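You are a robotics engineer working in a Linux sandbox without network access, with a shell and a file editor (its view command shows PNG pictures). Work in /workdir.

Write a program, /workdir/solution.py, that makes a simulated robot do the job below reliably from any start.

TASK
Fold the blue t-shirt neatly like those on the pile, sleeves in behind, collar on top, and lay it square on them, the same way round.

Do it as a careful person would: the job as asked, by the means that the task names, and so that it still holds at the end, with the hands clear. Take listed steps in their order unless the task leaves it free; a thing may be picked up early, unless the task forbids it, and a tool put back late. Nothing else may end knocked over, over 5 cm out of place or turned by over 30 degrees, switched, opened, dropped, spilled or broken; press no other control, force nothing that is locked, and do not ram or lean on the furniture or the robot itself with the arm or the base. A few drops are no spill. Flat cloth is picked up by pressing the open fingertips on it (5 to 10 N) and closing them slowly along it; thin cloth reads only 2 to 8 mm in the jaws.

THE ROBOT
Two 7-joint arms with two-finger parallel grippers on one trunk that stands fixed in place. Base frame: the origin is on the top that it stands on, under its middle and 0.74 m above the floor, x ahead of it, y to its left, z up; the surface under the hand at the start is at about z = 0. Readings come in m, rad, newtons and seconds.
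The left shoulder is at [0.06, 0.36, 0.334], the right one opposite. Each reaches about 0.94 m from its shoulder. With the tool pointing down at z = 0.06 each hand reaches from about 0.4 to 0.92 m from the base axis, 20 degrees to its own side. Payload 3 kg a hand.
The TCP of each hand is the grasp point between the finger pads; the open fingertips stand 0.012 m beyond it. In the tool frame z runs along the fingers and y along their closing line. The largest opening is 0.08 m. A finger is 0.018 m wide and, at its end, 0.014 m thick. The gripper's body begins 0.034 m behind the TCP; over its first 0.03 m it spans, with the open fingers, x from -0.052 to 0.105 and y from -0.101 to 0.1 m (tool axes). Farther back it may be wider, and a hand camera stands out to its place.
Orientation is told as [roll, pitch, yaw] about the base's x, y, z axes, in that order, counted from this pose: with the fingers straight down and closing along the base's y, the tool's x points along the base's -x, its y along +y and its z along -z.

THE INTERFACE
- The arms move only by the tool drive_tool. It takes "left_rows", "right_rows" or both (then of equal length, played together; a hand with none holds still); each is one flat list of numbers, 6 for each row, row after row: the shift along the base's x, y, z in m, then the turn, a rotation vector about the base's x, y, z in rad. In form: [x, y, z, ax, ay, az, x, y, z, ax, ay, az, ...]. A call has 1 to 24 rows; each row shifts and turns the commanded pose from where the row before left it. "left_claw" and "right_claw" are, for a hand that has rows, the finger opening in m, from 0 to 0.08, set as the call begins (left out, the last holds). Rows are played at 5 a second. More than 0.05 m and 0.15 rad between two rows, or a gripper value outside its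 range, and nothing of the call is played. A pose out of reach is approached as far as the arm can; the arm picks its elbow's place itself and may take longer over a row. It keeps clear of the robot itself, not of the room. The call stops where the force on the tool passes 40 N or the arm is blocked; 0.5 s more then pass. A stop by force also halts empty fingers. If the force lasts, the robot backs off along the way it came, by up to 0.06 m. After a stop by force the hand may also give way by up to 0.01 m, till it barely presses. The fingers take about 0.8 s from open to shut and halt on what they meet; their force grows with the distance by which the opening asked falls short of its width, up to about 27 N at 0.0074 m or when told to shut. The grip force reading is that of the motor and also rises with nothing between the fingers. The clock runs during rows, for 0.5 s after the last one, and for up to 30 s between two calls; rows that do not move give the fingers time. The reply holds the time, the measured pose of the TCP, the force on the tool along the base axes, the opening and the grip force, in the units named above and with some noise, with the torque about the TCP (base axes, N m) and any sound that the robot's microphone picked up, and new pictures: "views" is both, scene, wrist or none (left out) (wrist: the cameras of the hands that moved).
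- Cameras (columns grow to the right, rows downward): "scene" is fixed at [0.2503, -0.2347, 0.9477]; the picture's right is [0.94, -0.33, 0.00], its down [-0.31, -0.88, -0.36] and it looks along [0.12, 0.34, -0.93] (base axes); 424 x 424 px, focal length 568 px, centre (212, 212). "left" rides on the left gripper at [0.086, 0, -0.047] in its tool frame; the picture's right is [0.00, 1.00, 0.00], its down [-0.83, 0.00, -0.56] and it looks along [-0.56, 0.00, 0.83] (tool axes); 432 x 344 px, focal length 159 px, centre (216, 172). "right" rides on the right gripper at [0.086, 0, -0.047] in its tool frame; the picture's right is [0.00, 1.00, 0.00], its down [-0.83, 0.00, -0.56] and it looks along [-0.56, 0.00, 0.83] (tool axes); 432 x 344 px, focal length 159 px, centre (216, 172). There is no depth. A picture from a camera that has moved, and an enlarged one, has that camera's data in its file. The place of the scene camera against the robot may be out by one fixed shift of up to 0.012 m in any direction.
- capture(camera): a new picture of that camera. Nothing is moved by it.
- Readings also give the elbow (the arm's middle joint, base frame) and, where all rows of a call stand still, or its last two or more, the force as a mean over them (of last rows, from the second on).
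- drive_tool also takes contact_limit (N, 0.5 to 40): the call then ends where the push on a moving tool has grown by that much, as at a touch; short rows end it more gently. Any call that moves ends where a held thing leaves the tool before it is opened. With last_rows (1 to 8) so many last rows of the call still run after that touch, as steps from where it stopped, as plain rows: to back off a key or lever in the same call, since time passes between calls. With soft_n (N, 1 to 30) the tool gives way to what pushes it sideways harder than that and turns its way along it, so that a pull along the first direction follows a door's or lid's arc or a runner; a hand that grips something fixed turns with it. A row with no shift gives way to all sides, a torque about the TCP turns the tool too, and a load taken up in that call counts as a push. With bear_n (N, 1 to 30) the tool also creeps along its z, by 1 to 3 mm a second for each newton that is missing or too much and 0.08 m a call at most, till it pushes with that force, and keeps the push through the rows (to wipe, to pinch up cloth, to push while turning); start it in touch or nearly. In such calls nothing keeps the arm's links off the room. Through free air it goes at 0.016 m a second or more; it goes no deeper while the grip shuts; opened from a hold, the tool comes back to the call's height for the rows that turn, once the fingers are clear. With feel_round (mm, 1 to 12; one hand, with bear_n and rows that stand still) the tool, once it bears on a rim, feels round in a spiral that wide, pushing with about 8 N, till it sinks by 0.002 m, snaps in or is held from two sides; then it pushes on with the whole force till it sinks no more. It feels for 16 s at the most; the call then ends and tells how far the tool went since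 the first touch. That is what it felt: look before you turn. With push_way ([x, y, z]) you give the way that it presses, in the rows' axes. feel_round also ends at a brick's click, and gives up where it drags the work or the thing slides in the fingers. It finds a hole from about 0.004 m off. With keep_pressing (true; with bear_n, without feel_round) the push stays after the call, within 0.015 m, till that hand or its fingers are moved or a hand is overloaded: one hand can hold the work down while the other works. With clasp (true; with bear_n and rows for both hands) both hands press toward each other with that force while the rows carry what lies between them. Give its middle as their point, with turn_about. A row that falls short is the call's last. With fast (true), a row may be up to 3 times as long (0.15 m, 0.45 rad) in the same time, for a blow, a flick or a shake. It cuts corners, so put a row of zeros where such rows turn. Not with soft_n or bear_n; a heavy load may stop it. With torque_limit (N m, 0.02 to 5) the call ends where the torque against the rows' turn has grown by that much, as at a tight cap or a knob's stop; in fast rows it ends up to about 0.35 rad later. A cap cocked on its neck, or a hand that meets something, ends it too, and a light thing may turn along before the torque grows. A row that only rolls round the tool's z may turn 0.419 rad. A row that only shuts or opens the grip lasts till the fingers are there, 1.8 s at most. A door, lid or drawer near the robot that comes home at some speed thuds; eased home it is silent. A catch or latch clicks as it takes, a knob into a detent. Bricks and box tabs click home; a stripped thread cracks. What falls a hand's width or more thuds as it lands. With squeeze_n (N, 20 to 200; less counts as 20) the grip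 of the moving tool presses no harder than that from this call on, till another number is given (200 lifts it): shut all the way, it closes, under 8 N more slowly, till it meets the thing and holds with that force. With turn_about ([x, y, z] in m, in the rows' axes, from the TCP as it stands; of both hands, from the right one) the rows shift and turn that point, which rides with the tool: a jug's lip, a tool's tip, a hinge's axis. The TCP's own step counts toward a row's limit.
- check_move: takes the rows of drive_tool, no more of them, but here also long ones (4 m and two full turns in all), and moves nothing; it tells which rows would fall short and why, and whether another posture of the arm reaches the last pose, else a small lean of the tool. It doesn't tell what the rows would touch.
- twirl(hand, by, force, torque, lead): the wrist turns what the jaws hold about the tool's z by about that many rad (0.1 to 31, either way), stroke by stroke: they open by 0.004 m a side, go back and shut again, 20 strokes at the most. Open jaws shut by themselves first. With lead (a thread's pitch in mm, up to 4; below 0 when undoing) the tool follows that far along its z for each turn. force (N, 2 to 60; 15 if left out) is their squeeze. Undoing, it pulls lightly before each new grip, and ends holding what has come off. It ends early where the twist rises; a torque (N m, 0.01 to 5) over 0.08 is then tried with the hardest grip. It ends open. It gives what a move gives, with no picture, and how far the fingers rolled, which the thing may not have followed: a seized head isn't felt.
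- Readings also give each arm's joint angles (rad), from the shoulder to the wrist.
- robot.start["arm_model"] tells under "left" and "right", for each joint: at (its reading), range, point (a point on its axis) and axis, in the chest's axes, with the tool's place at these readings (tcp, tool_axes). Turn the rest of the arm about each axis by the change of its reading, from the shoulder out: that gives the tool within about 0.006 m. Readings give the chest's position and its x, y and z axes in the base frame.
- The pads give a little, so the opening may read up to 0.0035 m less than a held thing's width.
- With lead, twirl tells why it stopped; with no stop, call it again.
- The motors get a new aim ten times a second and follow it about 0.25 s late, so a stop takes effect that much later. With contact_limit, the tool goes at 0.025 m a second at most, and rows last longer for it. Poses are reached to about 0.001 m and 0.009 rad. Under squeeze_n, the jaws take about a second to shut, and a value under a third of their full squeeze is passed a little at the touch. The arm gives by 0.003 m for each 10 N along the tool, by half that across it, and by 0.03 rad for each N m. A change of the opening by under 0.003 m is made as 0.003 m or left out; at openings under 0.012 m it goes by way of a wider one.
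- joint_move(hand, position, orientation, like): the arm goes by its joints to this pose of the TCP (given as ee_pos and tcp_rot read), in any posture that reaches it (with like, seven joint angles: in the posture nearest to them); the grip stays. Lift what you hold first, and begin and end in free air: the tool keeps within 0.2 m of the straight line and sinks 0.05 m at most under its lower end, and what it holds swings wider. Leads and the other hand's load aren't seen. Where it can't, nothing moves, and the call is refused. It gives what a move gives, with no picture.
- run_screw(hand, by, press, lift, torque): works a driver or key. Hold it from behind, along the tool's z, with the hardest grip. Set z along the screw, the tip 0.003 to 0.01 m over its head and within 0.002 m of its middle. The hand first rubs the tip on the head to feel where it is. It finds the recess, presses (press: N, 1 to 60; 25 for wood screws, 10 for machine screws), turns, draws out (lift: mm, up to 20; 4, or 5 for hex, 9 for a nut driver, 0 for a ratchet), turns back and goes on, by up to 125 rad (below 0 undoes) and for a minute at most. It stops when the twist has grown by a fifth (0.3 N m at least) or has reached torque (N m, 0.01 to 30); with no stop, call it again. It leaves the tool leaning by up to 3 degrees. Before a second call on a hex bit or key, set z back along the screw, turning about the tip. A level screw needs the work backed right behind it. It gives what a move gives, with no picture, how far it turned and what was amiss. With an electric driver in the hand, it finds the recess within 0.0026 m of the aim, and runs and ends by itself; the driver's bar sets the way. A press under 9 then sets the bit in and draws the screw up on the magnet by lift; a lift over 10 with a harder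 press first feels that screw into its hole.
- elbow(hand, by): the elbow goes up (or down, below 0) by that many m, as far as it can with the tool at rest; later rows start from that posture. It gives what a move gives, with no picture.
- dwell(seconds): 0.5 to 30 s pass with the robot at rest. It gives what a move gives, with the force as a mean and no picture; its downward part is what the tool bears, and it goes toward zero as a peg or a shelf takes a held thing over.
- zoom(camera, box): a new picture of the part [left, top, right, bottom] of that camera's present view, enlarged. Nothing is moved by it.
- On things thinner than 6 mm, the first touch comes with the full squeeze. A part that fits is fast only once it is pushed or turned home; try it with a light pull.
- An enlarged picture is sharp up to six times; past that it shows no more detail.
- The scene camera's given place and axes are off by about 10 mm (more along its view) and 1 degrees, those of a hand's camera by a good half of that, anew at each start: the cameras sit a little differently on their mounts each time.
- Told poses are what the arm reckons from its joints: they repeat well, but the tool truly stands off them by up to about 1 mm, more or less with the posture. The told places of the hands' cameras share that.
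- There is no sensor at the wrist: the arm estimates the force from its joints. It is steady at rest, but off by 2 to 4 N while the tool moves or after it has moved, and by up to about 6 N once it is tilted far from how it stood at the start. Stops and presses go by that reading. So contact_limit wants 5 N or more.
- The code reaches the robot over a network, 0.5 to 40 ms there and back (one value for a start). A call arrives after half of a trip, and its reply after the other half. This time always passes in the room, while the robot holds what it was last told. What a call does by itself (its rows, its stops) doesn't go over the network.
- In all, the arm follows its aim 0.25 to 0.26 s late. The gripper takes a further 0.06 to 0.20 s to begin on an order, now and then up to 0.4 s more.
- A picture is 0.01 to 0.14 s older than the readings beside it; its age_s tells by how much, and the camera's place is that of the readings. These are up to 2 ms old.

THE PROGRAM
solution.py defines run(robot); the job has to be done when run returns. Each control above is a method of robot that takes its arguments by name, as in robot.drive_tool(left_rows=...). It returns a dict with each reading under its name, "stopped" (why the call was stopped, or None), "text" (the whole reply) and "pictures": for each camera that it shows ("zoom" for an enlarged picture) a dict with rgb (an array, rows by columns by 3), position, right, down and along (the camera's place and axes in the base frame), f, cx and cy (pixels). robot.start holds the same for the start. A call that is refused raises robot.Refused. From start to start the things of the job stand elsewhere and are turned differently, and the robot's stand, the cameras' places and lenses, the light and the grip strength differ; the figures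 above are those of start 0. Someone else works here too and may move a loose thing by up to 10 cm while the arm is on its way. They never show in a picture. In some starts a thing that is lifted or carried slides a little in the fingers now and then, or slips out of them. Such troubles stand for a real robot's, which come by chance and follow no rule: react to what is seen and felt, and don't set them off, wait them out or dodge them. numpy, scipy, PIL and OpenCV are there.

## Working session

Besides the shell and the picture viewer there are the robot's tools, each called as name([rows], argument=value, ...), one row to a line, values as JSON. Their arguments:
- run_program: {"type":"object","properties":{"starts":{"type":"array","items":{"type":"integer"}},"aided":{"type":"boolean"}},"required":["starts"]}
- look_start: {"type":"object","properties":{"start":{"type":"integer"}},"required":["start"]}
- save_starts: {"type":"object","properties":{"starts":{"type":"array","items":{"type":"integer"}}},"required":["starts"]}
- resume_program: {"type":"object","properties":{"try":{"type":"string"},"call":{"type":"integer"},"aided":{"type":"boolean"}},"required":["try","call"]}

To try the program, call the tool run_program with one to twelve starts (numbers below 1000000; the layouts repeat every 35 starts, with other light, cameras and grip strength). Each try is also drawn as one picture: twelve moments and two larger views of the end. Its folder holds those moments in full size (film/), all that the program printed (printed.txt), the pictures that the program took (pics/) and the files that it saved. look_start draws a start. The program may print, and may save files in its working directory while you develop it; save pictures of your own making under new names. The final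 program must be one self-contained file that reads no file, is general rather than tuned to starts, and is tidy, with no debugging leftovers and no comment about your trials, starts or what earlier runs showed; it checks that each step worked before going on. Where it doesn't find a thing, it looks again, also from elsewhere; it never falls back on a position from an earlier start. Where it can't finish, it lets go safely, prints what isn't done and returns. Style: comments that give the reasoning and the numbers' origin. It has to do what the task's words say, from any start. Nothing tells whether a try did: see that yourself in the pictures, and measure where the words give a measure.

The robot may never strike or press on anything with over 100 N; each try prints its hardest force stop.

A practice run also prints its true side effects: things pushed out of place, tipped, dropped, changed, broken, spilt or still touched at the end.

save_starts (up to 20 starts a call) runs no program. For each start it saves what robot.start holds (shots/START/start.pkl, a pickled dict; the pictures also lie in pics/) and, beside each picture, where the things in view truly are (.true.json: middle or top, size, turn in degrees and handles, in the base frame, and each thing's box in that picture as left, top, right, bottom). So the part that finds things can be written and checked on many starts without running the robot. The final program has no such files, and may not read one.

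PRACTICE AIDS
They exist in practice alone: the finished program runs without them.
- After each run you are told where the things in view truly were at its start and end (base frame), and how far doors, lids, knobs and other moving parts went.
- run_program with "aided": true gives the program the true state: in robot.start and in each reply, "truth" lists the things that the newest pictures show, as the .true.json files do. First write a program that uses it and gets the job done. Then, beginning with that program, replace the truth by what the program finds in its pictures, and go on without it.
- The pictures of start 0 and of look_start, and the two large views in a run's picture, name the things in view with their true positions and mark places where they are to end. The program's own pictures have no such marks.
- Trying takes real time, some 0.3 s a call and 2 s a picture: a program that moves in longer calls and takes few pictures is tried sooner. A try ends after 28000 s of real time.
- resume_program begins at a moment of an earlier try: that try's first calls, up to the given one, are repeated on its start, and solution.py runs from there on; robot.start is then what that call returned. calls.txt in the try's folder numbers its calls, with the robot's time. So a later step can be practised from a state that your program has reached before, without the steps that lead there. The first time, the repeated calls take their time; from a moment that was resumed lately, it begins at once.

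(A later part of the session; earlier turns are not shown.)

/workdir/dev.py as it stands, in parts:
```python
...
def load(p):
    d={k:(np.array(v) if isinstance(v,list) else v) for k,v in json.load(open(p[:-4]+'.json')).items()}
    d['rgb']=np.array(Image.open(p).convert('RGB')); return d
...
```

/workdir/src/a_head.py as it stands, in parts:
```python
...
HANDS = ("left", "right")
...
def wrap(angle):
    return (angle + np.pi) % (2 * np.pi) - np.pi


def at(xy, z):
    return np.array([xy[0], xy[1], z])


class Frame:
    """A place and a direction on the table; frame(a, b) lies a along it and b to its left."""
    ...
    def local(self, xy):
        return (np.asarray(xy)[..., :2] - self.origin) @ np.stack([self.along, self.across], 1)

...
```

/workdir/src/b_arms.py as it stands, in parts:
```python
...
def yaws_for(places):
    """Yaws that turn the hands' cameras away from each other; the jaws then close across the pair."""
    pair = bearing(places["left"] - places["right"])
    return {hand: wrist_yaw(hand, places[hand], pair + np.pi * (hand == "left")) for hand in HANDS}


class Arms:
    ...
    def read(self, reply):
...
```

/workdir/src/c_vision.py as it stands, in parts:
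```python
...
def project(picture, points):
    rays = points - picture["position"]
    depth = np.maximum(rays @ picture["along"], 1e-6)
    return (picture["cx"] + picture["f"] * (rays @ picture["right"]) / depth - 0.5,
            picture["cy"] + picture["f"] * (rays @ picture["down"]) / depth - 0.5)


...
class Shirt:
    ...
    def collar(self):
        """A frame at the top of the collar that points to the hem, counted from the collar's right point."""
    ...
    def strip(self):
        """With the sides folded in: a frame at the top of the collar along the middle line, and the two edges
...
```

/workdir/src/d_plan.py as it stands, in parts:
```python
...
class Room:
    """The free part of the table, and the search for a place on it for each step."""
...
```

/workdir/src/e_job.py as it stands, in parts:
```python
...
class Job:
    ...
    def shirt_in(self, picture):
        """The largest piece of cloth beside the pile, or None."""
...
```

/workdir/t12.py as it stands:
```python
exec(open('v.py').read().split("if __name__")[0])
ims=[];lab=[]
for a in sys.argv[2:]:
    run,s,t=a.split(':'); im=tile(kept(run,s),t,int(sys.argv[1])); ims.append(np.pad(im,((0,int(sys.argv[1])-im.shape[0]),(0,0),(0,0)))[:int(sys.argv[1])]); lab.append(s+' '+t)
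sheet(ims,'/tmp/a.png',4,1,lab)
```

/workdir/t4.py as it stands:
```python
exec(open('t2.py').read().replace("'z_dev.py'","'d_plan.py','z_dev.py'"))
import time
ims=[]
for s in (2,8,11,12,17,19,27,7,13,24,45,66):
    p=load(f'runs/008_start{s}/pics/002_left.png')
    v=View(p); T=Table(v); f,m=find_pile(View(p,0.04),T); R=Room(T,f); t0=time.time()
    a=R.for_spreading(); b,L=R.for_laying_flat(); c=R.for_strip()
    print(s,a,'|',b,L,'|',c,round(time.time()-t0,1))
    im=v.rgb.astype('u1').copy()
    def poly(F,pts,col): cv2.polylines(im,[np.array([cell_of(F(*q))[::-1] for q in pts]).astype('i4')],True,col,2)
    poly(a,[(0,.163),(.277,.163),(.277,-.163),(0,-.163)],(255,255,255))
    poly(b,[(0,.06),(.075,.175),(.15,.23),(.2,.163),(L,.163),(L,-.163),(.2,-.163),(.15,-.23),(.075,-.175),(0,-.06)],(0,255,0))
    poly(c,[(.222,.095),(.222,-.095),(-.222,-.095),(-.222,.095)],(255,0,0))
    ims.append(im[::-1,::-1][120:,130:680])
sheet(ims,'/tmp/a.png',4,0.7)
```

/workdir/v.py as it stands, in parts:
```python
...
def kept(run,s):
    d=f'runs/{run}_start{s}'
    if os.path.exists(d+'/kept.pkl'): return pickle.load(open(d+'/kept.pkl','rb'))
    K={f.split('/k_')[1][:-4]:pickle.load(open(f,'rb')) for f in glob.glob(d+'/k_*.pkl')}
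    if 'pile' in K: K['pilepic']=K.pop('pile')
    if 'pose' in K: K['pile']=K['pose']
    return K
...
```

View /tmp/a.png

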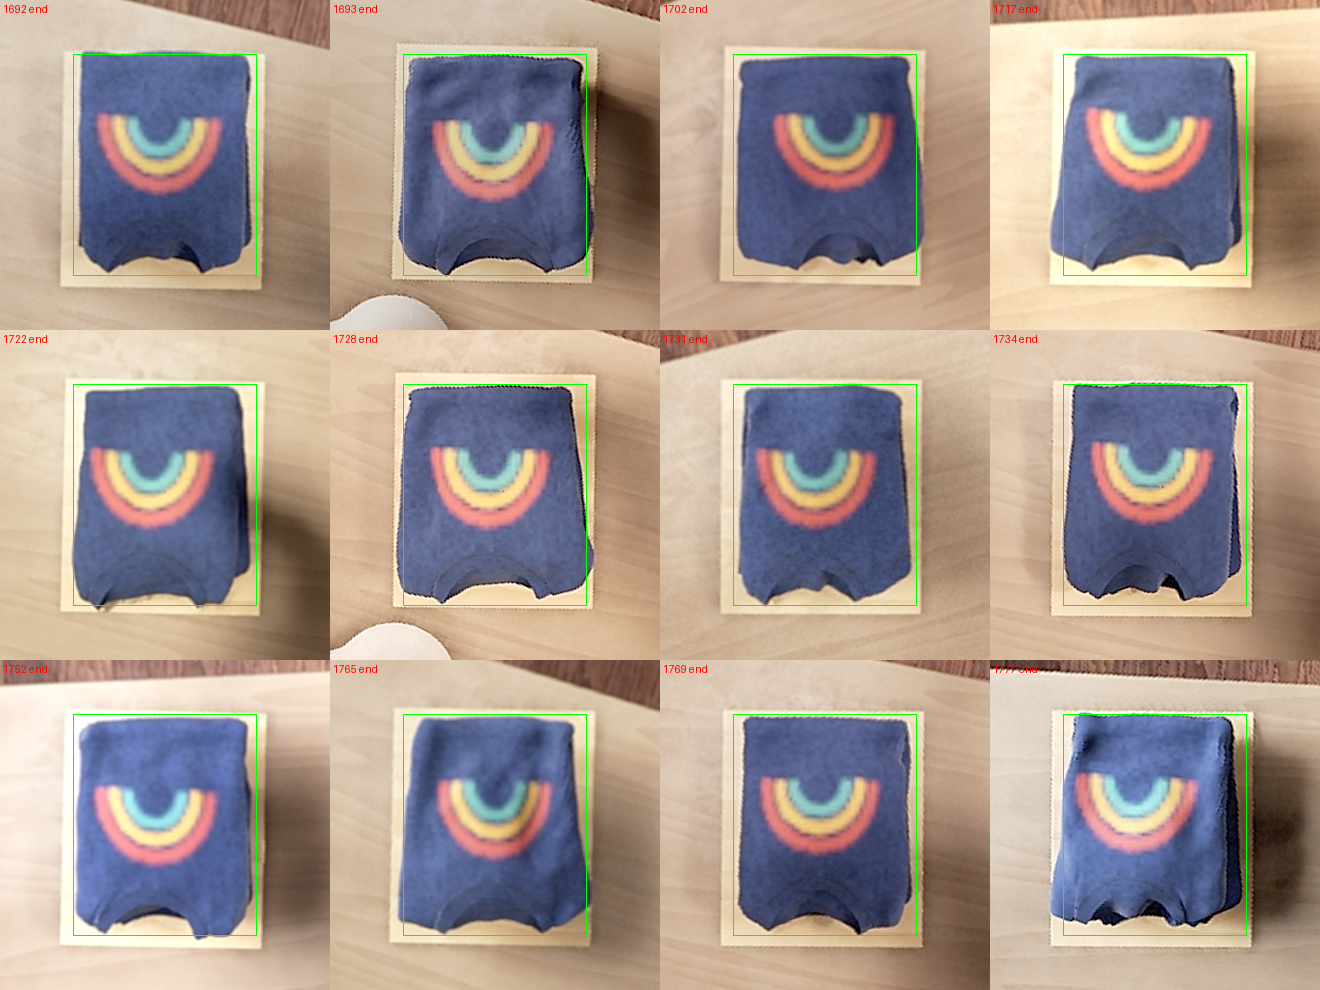

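```bash
cd /workdir; python3 v.py 021 flat 1692,1693,1702,1717,1722,1728,1731,1734,1752,1765,1769,1777 340 4
```

```text
(no output)
```

View /tmp/a.png

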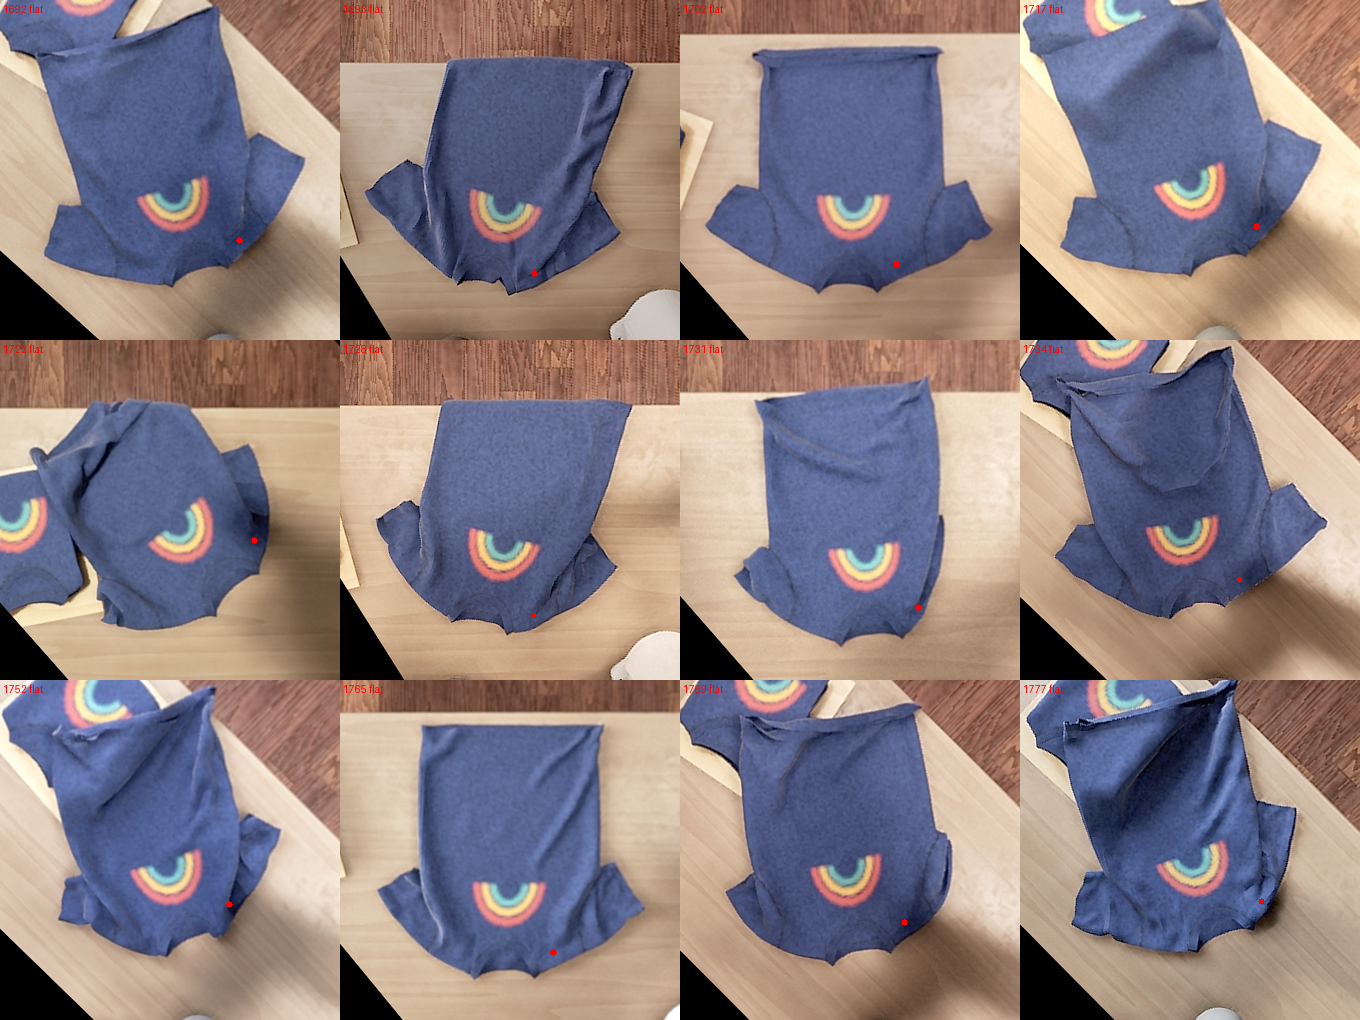

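```bash
cd /workdir; cat ev.py; python3 - <<'E'
import pickle
t=pickle.load(open('/workdir/runs/021_start1777/k_truth.pkl','rb'))
print(t)
E
python3 v.py 021 side all 330 4
```

```text
"""ev.py RUN : end measures (mm) in the pile's frame"""
exec(open('v.py').read().split("if __name__")[0])
exec(open('src/e_job.py').read().split('def run(')[0])
run=sys.argv[1]; rows=[]
print('start lay | strip w  print coll | pic: L   W  left right fold coll | Wfold Wcoll | print a  b ang | true: mid a b z top  neck a b | rect')
for d in sorted(glob.glob(f'runs/{run}_start*'),key=lambda d:int(d.split('start')[1])):
    s=d.split('start')[1]; K=kept(run,s)
    if 'end' not in K: print(s,'no end'); continue
    P=Frame(*K['pile']); j=Job.__new__(Job); j.room=Room(type('T',(),dict(beyond=lambda s,x:np.zeros(np.shape(x)[:-1])))(),P)
    sh=j.shirt_in(K['strip']); f,e=sh.strip()
    v=View(K['end'],.058); top=Shirt(v,blobs(opened(v.cloth&(j.room.off_pile(GRID)<.1),.003),.02)[0])
    a,b=P.local(top.cells).T; m=lambda x:int(round(1000*x))
    w=lambda lo,hi:np.ptp(b[(a>lo)&(a<hi)])+CELL
    pa,pb=P.local(top.chest.origin) if top.chest else (9,9)
    row=[m(np.median(np.diff(e)[:9])),m(f.local(sh.chest.origin)[1]),m(f.local(sh.collar().origin)[1]),m(np.ptp(a)+CELL),m(np.ptp(b)+CELL),m(b.max()),m(b.min()),m(a.max()),m(a.min()),m(w(.07,.09)),m(w(-.085,-.05)),m(pa),m(pb),int(np.degrees(wrap(top.chest.angle-P.angle))) if top.chest else 99]
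    t=''
    if 'truth' in K:
        T={}
        for x in K['truth']: T.setdefault(x['name'],x)
        S=T['blue t-shirt']; L=json.load(open('layouts.json'))[str(int(s)%35)]['pile']; Q=Frame(L[:2],L[2])
        if 'folded blue t-shirt' in T and T['folded blue t-shirt']['centre'][2]>.03: Q=Frame(T['folded blue t-shirt']['centre'][:2],np.radians(T['folded blue t-shirt']['yaw']-90))
        row+=[*map(m,Q.local(S['centre'])),m(S['centre'][2]),m(S['top_z']),*map(m,Q.local(S['neck']))]
        t=' '.join(f'({m(x)},{m(y)})' for x,y in Q.local(np.array(S['corners'])))+f" est({m(Q.local(P.origin)[0])},{m(Q.local(P.origin)[1])},{np.degrees(P.angle-Q.angle):.0f})"
    rows.append(row)
    fmt=lambda r:' '.join(f'{x:4.0f}'+(' |' if k in(2,8,10,13) else '') for k,x in enumerate(r))
    print(f'{s:>5} {int(s)%35:2d} |',fmt(row),t)
print(' mean    |',fmt(np.mean(rows,0))); print(' sd      |',fmt(np.std(rows,0)))
[{'name': 'blue t-shirt', 'centre': [0.551, 0.186, 0.065], 'corners': [[0.56, 0.063, 0.072], [0.674, 0.17, 0.065], [0.544, 0.328, 0.056], [0.431, 0.195, 0.058]], 'top_z': 0.092, 'own_corners': [[0.486, 0.229, 0.06], [0.497, 0.258, 0.059], [0.486, 0.192, 0.071], [0.555, 0.254, 0.076]], 'lies_open': 0.24, 'neck': [0.485, 0.269, 0.064]}, {'name': 'folded blue t-shirt', 'centre': [0.54, 0.186, 0.037], 'size': [0.189, 0.229, 0.021], 'yaw': 49.0, 'tilt': 0, 'foot_top_z': [0.027, 0.048]}, {'name': 'folded blue t-shirt', 'centre': [0.534, 0.199, 0.016], 'size': [0.189, 0.229, 0.021], 'yaw': 46.0, 'tilt': 0, 'foot_top_z': [0.004, 0.028]}, {'name': 't-shirt board', 'centre': [0.537, 0.193, 0.003], 'size': [0.23, 0.27, 0.006], 'yaw': 47.0, 'tilt': 0, 'foot_top_z': [0.0, 0.006]}]
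```

View /tmp/a.png

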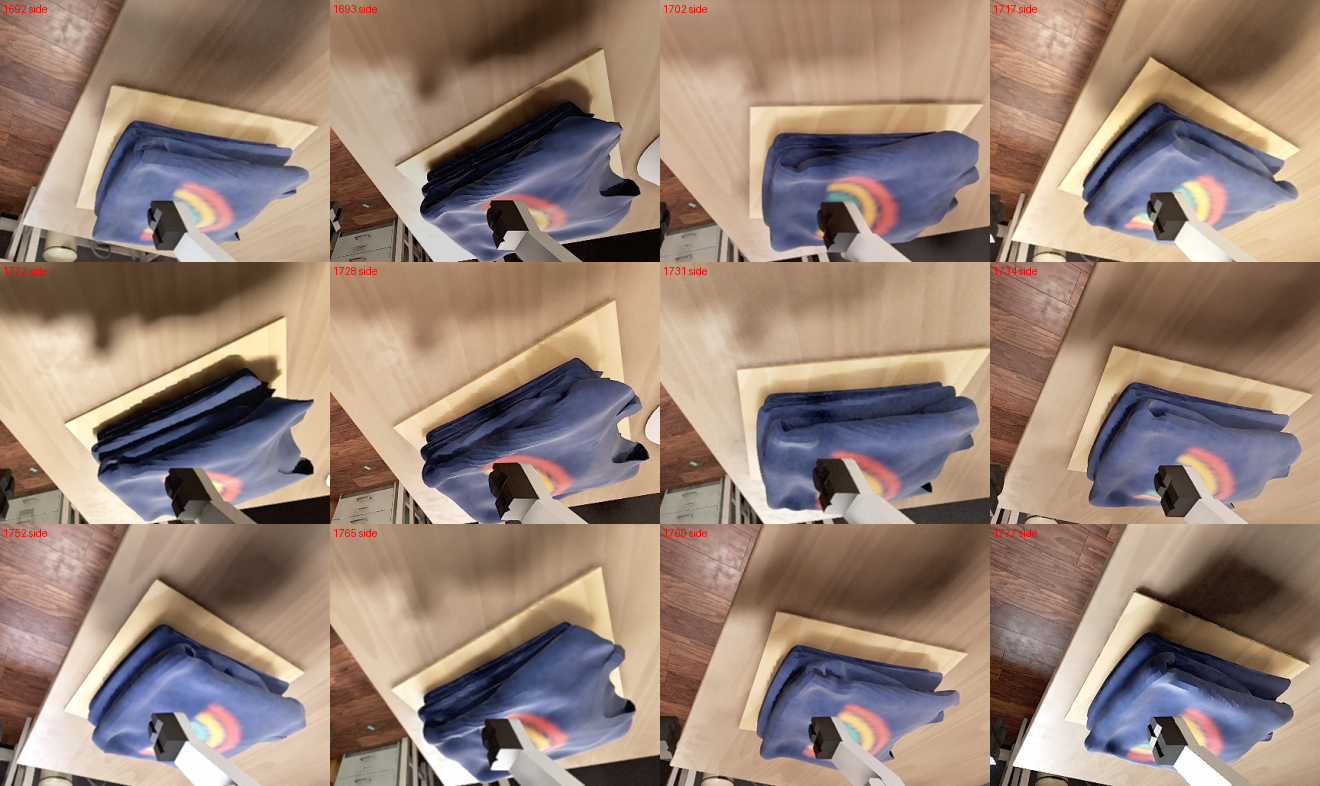

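```bash
cd /workdir; python3 ev.py 021 | cut -c1-9,88-200;  python3 ev.py 019 | cut -c1-9,88-200
```

```text
start layt a  b ang | true: mid a b z top  neck a b | rect
 1692 12 |   10    3   64   88  -99    8 (-101,-75) (105,-80) (110,83) (-102,78) est(-2,0,-0)
 1693 13 |    5   -1   63   83 -100   -3 (-90,-93) (98,-89) (104,85) (-99,87) est(-3,1,-1)
 1702 22 |    1   -1   64   93 -104  -11 (96,-86) (99,84) (-102,83) (-95,-92) est(-6,0,-0)
 1717  2 |    5    6   63   87  -98   14 (94,-81) (104,78) (-92,110) (-97,-70) est(-3,1,0)
 1722  7 |    0    5   64   88 -110   16 (-116,-58) (96,-73) (97,81) (-113,86) est(-7,2,0)
 1728 13 |    3    0   62   88  -98    6 (-90,-90) (100,-80) (105,79) (-103,93) est(-2,1,-1)
 1731 16 |    3    2   65   92 -104   15 (93,-77) (97,81) (-108,81) (-87,-86) est(-5,0,-1)
 1734 19 |    7    2   65   93 -102    9 (-100,-68) (102,-80) (106,76) (-96,87) est(-5,-2,-1)
 1752  2 |    4    1   65   90  -90   12 (96,-82) (96,84) (-99,83) (-102,-76) est(-2,1,-0)
 1765 15 |    1    3   63   85 -105    4 (-88,-100) (95,-79) (102,74) (-104,100) est(-6,2,0)
 1769 19 |    5    1   65   90  -96   13 (-111,-72) (97,-83) (102,77) (-96,83) est(-6,-1,-1)
 1777 27 |    8    7   65   92  -96   27 (96,-80) (112,76) (-90,110) (-88,-65) est(-2,0,-1)
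 mean    |    4    2   64   89 -100    9
 sd      |    3    2    1    3    5    9
start layt a  b ang | true: mid a b z top  neck a b | rect
 1472  2 |    7   14   62   89 -115  -15 (90,-84) (106,83) (-91,121) (-103,-89) est(-9,1,-0)
 1477  7 |    4    1   64   86 -100   12 (-103,-66) (101,-76) (99,83) (-106,90) est(-4,0,0)
 1478  8 |    0   -3   65   89 -106   -9 (-111,-83) (98,-76) (96,79) (-109,75) est(-6,0,-1)
 1481 11 |    4    1   64   88  -88   -3 (96,-84) (100,95) (-104,96) (-104,-77) est(-4,0,1)
 1482 12 |    9   -1   67   95  -89   13 (-92,-75) (99,-71) (107,74) (-99,78) est(-1,1,1)
1483 no e
 1487 17 |    6   -1   65   90  -99   32 (94,-84) (103,82) (-111,74) (-102,-78) est(-5,0,0)
 1489 19 |    1    3   66   92 -100   -2 (-115,-85) (87,-90) (99,97) (-100,91) est(-10,4,1)
 1493 23 |   12    2   67   99  -92   -8 (99,-92) (92,94) (-93,71) (-96,-72) est(-4,2,-1)
 1497 27 |    0   -1   64   85 -109    7 (-104,-85) (100,-77) (100,85) (-112,83) est(-2,-1,-0)
 1498 28 |    4    0   65   90  -97    1 (95,-85) (99,84) (-95,83) (-111,-75) est(-6,1,-0)
 1501 31 |   -1   -1   63   86 -104    6 (-106,-90) (101,-76) (104,72) (-96,96) est(-6,1,0)
 mean    |    4    1   65   90 -100    3
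 sd      |    4    4    1    4    8   12
```

```bash
cd /workdir; python3 t12.py 330 021:1777:strip 021:1717:strip 021:1765:strip 021:1769:strip 021:1777:4hangl 021:1717:4hangl 021:1765:4hangl 021:1769:4hangl 021:1777:4hangr 021:1717:4hangr 021:1765:4hangr 021:1769:4hangr; for s in 1777 1717 1765 1769 1693 1728 1731 1692; do echo $s $(grep -A40 "STAGE stack" runs/021_start$s/log.txt | grep -o " o[0-9.]*" | tr -d '\n' | cut -c1-130) $(grep "^roll" runs/021_start$s/log.txt | cut -c1-9); done
```

```text
1777 o60.1 o59.5 o60.1 o59.7 o6.6 o6.8 o6.5 o6.8 o6.5 o6.8 o6.2 o6.5 o6.2 o6.5 o6.2 o6.4 o30.2 o30.4 o30.2 o30.4 o30.2 o30.4 o30.2 o30 roll 0.7
1717 o60.0 o59.6 o60.0 o59.6 o6.4 o7.1 o6.2 o6.9 o6.2 o6.9 o6.2 o6.7 o6.2 o6.7 o6.2 o6.7 o30.1 o29.7 o30.1 o29.7 o30.1 o29.7 o30.1 o29 roll 0.7
1765 o60.0 o59.7 o60.0 o59.7 o7.2 o6.5 o6.8 o6.5 o6.8 o6.5 o6.8 o6.5 o6.8 o6.5 o6.8 o6.5 o29.6 o30.4 o29.6 o30.4 o29.6 o30.4 o29.6 o30 roll 0.7
1769 o59.9 o59.9 o59.9 o59.9 o7.3 o6.7 o6.7 o6.4 o6.7 o6.4 o6.7 o6.2 o6.4 o6.2 o6.4 o6.2 o30.5 o30.2 o30.5 o30.2 o30.5 o30.2 o30.5 o30 roll 0.7
1693 o59.8 o60.0 o59.8 o60.0 o6.7 o6.9 o6.6 o6.7 o6.6 o6.7 o6.3 o6.5 o o6.1 o6.5 o6.1 o6.3 o30.1 o30.3 o30.1 o30.3 o30.1 o30.3 o30.1 o roll 0.7 roll 0.52
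1728 o60.0 o60.0 o60.0 o59.8 o6.0 o7.2 o5.2 o6.8 o5.2 o6.8 o5.0 o6.6 o o5.0 o6.6 o4.8 o6.4 o29.8 o29.6 o29.8 o29.6 o29.8 o29.6 o29.8 o roll 0.7 roll 0.52
1731 o60.1 o60.1 o60.1 o60.1 o6.5 o6.2 o6.2 o6.0 o6.2 o6.0 o6.0 o5.2 o6.0 o5.2 o6.0 o5.2 o30.2 o30.2 o30.2 o30.2 o30.2 o30.2 o30.2 o30 roll 0.7
1692 o60.1 o59.7 o60.1 o59.7 o7.3 o6.9 o6.9 o6.9 o6.9 o6.9 o6.9 o6.6 o6.9 o6.6 o6.9 o6.6 o29.7 o29.4 o29.7 o29.4 o29.7 o29.4 o29.7 o29 roll 0.7
```

View /tmp/a.png

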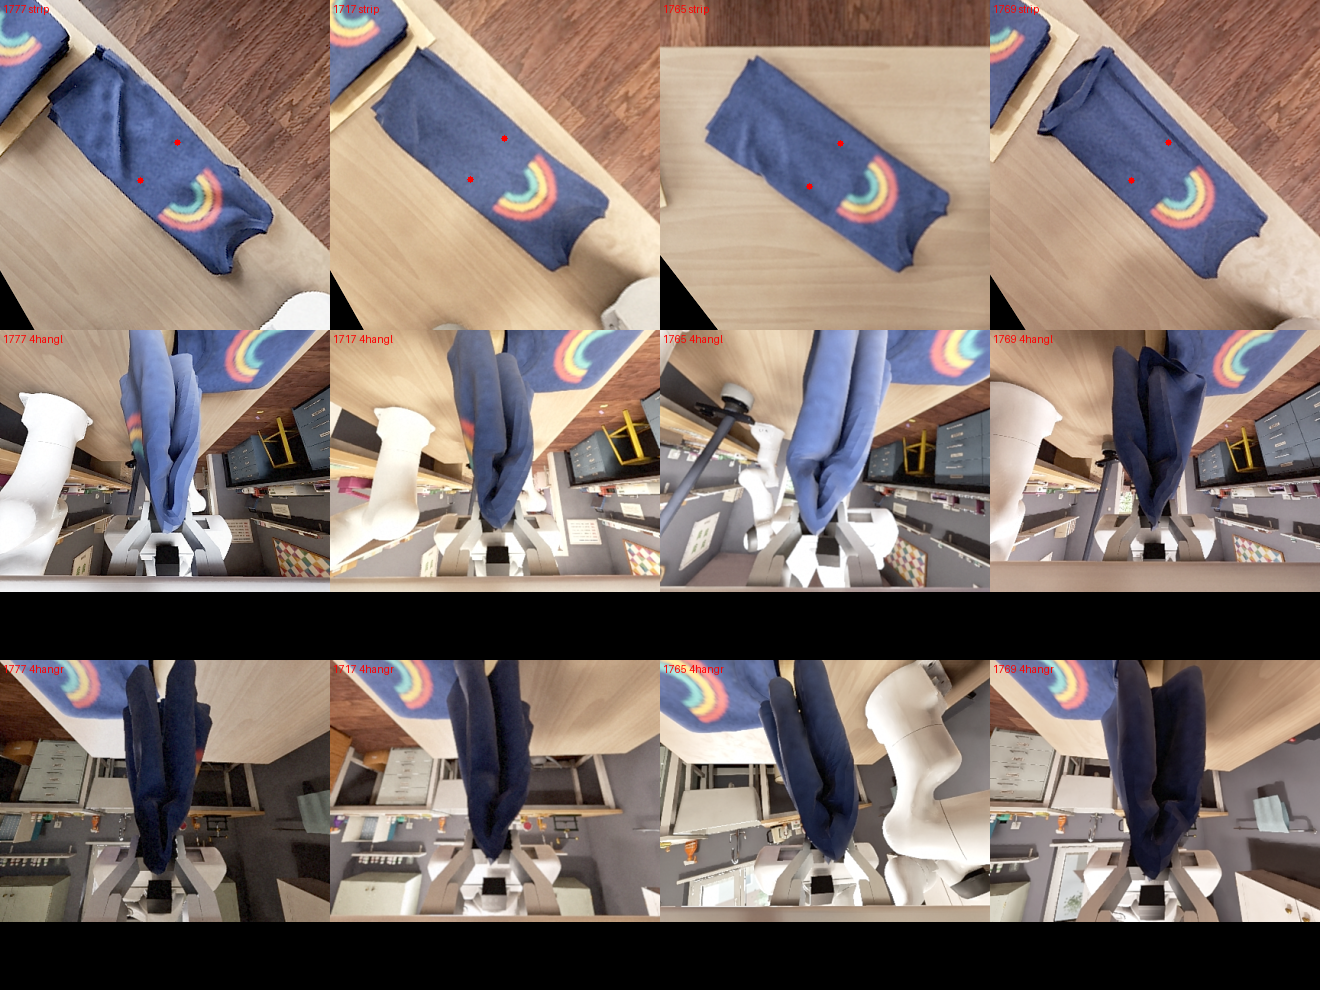

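```bash
cd /workdir; for r in 018 019; do python3 ev.py $r | cut -c1-122 | tail -14; done; grep -n "FOLD = " src_018/a_head.py; cat src/x11.py | cut -c1-250; cat mock2.py | head -60
```

```text
 1270 10 |  158    0   -4 |  229  188   94  -92  121 -106 |  170  188 |   10    6   -1 |    8   -1   62   85 -101    4 (-1
 1277 17 |  157    2   -2 |  225  187   94  -91  113 -110 |  165  186 |    6    3    0 |    1    0   63   85 -106   -1 (-9
 1306 11 |  166   -6    4 |  224  187   95  -90  115 -107 |  181  184 |   11   -4   -7 |    6    0   63   87 -101    2 (99
 1324 29 |  154    3    7 |  225  176   87  -87  119 -103 |  166  176 |   24    3   -4 |   11   -2   63   85  -94    7 (-1
 1333  3 |  160   -4   -3 |  227  177   88  -87  116 -108 |  170  177 |   11   -1   -1 |    7   -1   64   89 -101    2 (-1
 1357 27 |  180  -26   15 |  226  207  112  -93  117 -107 |  192  203 |   19  -25   -5 |    7    6   61   85  -96   -3 (94
 1373  8 |  172   -9  -11 |  231  210  108 -100  113 -115 |  175  210 |   14   -7   -1 |    2    3   60   81 -109   -7 (-1
 1385 20 |  163   -4  -10 |  228  197  100  -96  117 -109 |  165  197 |   10   -1   -4 |    5    1   63   85 -105   -6 (-9
 1414 14 |  153    1    7 |  226  182   94  -86  116 -109 |  164  182 |   13    9   -5 |    3    3   63   84  -99   17 (95
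 1421 21 |  147    0   16 |  230  179   91  -86  130  -98 |  163  179 |   20    6   -1 |   17    3   65   88  -90   15 (-9
 1435  0 |  152    2    3 |  228  181   92  -87  116 -110 |  163  180 |    9   11   -3 |    4    2   66   91 -107   16 (-1
 1459 24 |  172   -9   -8 |  227  188   90  -96  116 -109 |  176  188 |    8   -6   -2 |    8   -3   64   87  -97   -9 (-9
 mean    |  161   -4    1 |  227  188   95  -91  117 -108 |  171  188 |   13   -0   -3 |    7    1   63   86 -100    3
 sd      |    9    8    9 |    2   11    7    4    4    4 |    8   10 |    5    9    2 |    4    2    2    2    5    9
 1472  2 |  180  -14  -28 |  235  224  124  -98  121 -113 |  183  216 |    2  -12    0 |    7   14   62   89 -115  -15 (90
 1477  7 |  161    5   12 |  226  184   95  -87  116 -107 |  169  184 |   10    8    0 |    4    1   64   86 -100   12 (-1
 1478  8 |  159   -5    0 |  230  187   91  -93  115 -114 |  174  183 |    0   -2   -4 |    0   -3   65   89 -106   -9 (-1
 1481 11 |  173   -7   -5 |  227  190   98  -89  113 -111 |  182  190 |   10   -5    0 |    4    1   64   88  -88   -3 (96
 1482 12 |  150   14   11 |  222  181   87  -91  115 -106 |  167  177 |   11   18    1 |    9   -1   67   95  -89   13 (-9
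1483 no end
 1487 17 |  156    8   22 |  229  177   88  -87  116 -111 |  171  177 |    3   13   -5 |    6   -1   65   90  -99   32 (94
 1489 19 |  174  -14   -2 |  229  197  102  -92  111 -116 |  195  187 |   -2  -11   -6 |    1    3   66   92 -100   -2 (-1
 1493 23 |  170  -13   -2 |  230  189   98  -89  119 -110 |  184  174 |    0   -8   -4 |   12    2   67   99  -92   -8 (99
 1497 27 |  164   -7    7 |  229  184   90  -92  112 -115 |  171  182 |    7   -1   -1 |    0   -1   64   85 -109    7 (-1
 1498 28 |  162   -1    0 |  229  184   88  -94  115 -113 |  183  179 |    9    1   -4 |    4    0   65   90  -97    1 (95
 1501 31 |  159   -5   -5 |  226  196   99  -95  111 -112 |  167  196 |    9   -1   -5 |   -1   -1   63   86 -104    6 (-1
 mean    |  164   -4    1 |  228  190   96  -92  115 -112 |  177  186 |    5    0   -3 |    4    1   65   90 -100    3
 sd      |    8    9   12 |    3   12   10    3    3    3 |    9   11 |    5    9    2 |    4    4    1    4    8   12
29:FOLD = 0.086                          # the side folds, from the middle line
LOW=lambda w:[(0.025-w,0.115,0.15),(-0.11,0.065,0.4),(-0.07,0.045,0.4),(0.0,0.033,0.3)]
V=dict(hem=(0.008,0.012,0.034,0.15),hemyaw=0.785,flap=0.078,width=0.169,taut=0.01,clay=LOW,insets=(0.035,0.05,0.06),open3=(0.04,0.05),low3=0.0135,tries=2)
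V['roll']=(0.33,0.6,0.85)[(START//35)%3]
if (START//105)%2: V['hem']=(0.006,0.012,0.032,0.153)
exec(open('mock.py').read().split("if __name__")[0])
import glob,pickle,time
def jm(s,hand,position,orientation,like): s.r[hand+"_ee_pos"]=position; s.r[hand+"_tcp_rot"]=orientation; return dict(s.r)
Mock.joint_move=jm
for run_,s in(('013',135),('013',132)):
    os.chdir('/workdir'); m=Mock(30); ov=load(f'runs/{run_}_start{s}/pics/002_left.png'); K=pickle.load(open(f'runs/{run_}_start{s}/kept.pkl','rb'))
    os.makedirs('/tmp/mk',exist_ok=True); os.chdir('/tmp/mk')
    pics=[ov]*6+[ov if t=='ov' else K[t] for t in('heap','ov','s1','ov','flat','flat2','ov','strip','end','end','end')]
    lf=Job.look_from
    def look(j,*a,**k):
        lf(j,*a,**k); return pics.pop(0)
    Job.look_from=look; Job.has_moved=lambda *a:False; cal=Eye.calibrate; Eye.calibrate=lambda *a:0
    t=time.time(); run(m); print(time.time()-t,m.t,len(pics)); Job.look_from=lf
```

```bash
cd /workdir; cat > t35.py <<'E'
exec(open('v.py').read().split("if __name__")[0])
exec(open('src/e_job.py').read().split('def run(')[0])
R=[]
for run in sys.argv[1].split(','):
  for d in sorted(glob.glob(f'runs/{run}_start*')):
    s=d.split('start')[1]; K=kept(run,s)
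    if 'strip' not in K or 'truth' not in K: continue
    P=Frame(*K['pile']); j=Job.__new__(Job); j.room=Room(type('T',(),dict(beyond=lambda s,x:np.zeros(np.shape(x)[:-1])))(),P)
    sh=j.shirt_in(K['strip']); f,e=sh.strip(); c=f.local(sh.collar().origin)[1]; pr=f.local(sh.chest.origin)[1]
    fl=j.shirt_in(K['flat']); col=fl.collar(); mk=col.local(K['flat']['marks'][0]) if 'marks' in K['flat'] else (0,0)
    T={}
    for x in K['truth']: T.setdefault(x['name'],x)
    S=T['blue t-shirt']; nb=P.local(S['neck'])[1]-P.local(S['centre'])[1]
    r=np.r_[mk,c,pr,e[1]-c,e[4]-pr,e[9],e[-1],nb]*1000; R.append(r)
    print(run,s,f'{int(s)%35:2d}',*[f'{x:5.0f}' for x in r],f'{np.degrees(wrap(col.angle-fl.chest.angle)):4.0f}')
print('            pinch a b  coll print | shoulder R L | print R L | mid R L | hem R L | neck')
print('mean       ',*[f'{x:5.0f}' for x in np.mean(R,0)]); print('sd         ',*[f'{x:5.0f}' for x in np.std(R,0)])
E
python3 t35.py 019,021
```

```text
019 1472  2    37   -88   -28   -14   -71   113   -74   107   -78    92  -129    60   -29    3
019 1477  7    43   -88    12     5   -96    68   -85    76   -80    84   -88    83    11   -1
019 1478  8    31   -88    -0    -5   -77    77   -74    86   -81    78   -86    99    -8    3
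019 1481 11    40   -88    -5    -7   -84    90   -78    93   -85    90   -89    84    -3   -1
019 1482 12    42   -88    11    14   -86    61  -108    63   -71    78   -75    75    15    1
019 1483 13    39   -88     7     0   -89    70   -78    77   -78    81   -82    89   130   -0
019 1487 17    58   -88    22     8  -106    52   -82    70   -79    83   -85    84    34    0
019 1489 19    38   -88    -2   -14   -84    90   -72   104   -90    87   -93    95    -4    0
019 1493 23    39   -88    -2   -13   -81    81   -72    98   -87    89   -89    80   -11    2
019 1497 27    39   -88     7    -7   -91    74   -75    88   -83    86   -83    85     8    0
019 1498 28    40   -88    -0    -1   -81    80   -80    83   -87    86   -89    92     1   -0
019 1501 31    39   -88    -5    -5   -77    83   -76    84   -78    82   -81    91     7    0
021 1692 12    38   -88     2     4   -85    78   -85    78   -83    87   -93    99     5   -0
021 1693 13    41   -88     0    -0   -85    83   -83    85   -89    88   -94    95    -3    4
021 1702 22    42   -88    -7   -10   -84    92   -77    97   -84    88   -84    77   -11    0
021 1717  2    39   -88    -2    -2   -82    81   -76    81   -78    81   -82    79     8   -1
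021 1722  7    42   -88    10     8   -85    68   -94    67   -76    75   -93    85    11    2
021 1728 13    38   -88     5    -2   -89    76   -81    84   -80    83   -84    81     4    1
021 1731 16    45   -88    12     8   -93    65   -92    70   -78    81   -83    86    12    2
021 1734 19    37   -88     3    -1   -84    76   -78    82   -82    83   -92    99     5    1
021 1752  2    48   -88     9     4   -91    67   -84    79   -84    88   -85    82    11    1
021 1765 15    38   -88    -2    -7   -83    85   -77    90   -85    86   -89    89     1    2
021 1769 19    43   -88     7     3   -89    74   -85    77   -82    82   -89    89    11   -1
021 1777 27    38   -88    10    10   -90    66   -96    69   -81    83   -86    80    17    1
            pinch a b  coll print | shoulder R L | print R L | mid R L | hem R L | neck
mean           41   -88     3    -1   -86    77   -82    83   -82    84   -89    86     9
sd              5     0     9     8     7    12     9    11     4     4    10     9    28
```

```bash
cd /workdir; cp -r src src_021; cat > t36.py <<'E'
exec(open('v.py').read().split("if __name__")[0])
exec(open('src/e_job.py').read().split('def run(')[0])
ims=[]
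for s in ('1702','1731','1752'):
    K=kept('021',s); p=K['heap']; M=p['marks']; tips=dict(zip(HANDS,M)); y=yaws_for(tips)
    im=p['rgb'].copy(); k=3; im=cv2.resize(im,None,fx=k,fy=k,interpolation=cv2.INTER_CUBIC)
    for h,turn,col in(('left',0,(255,255,0)),('left',.85,(255,0,0)),('right',0,(255,0,0))):
        f=Frame(tips[h],y[h]+turn)
        for sg in(1,-1):
            q=np.array([at(f(a,sg*b),.003) for a,b in((-.009,.024),(.009,.024),(.009,.038),(-.009,.038))])
            u,v=project(p,q); cv2.polylines(im,[np.int32(np.c_[u,v]*k)],True,col,2)
    u,v=project(p,at(M.mean(0),0)); u,v=int(u*k),int(v*k); r=int(.2*p['f']/.52*k)
    ims.append(cv2.resize(im[max(v-r,0):v+r,max(u-r,0):u+r],(400,400)))
cv2.imwrite('/tmp/a.png',np.hstack(ims)[...,::-1])
E
python3 t36.py
```

```text
(no output)
```

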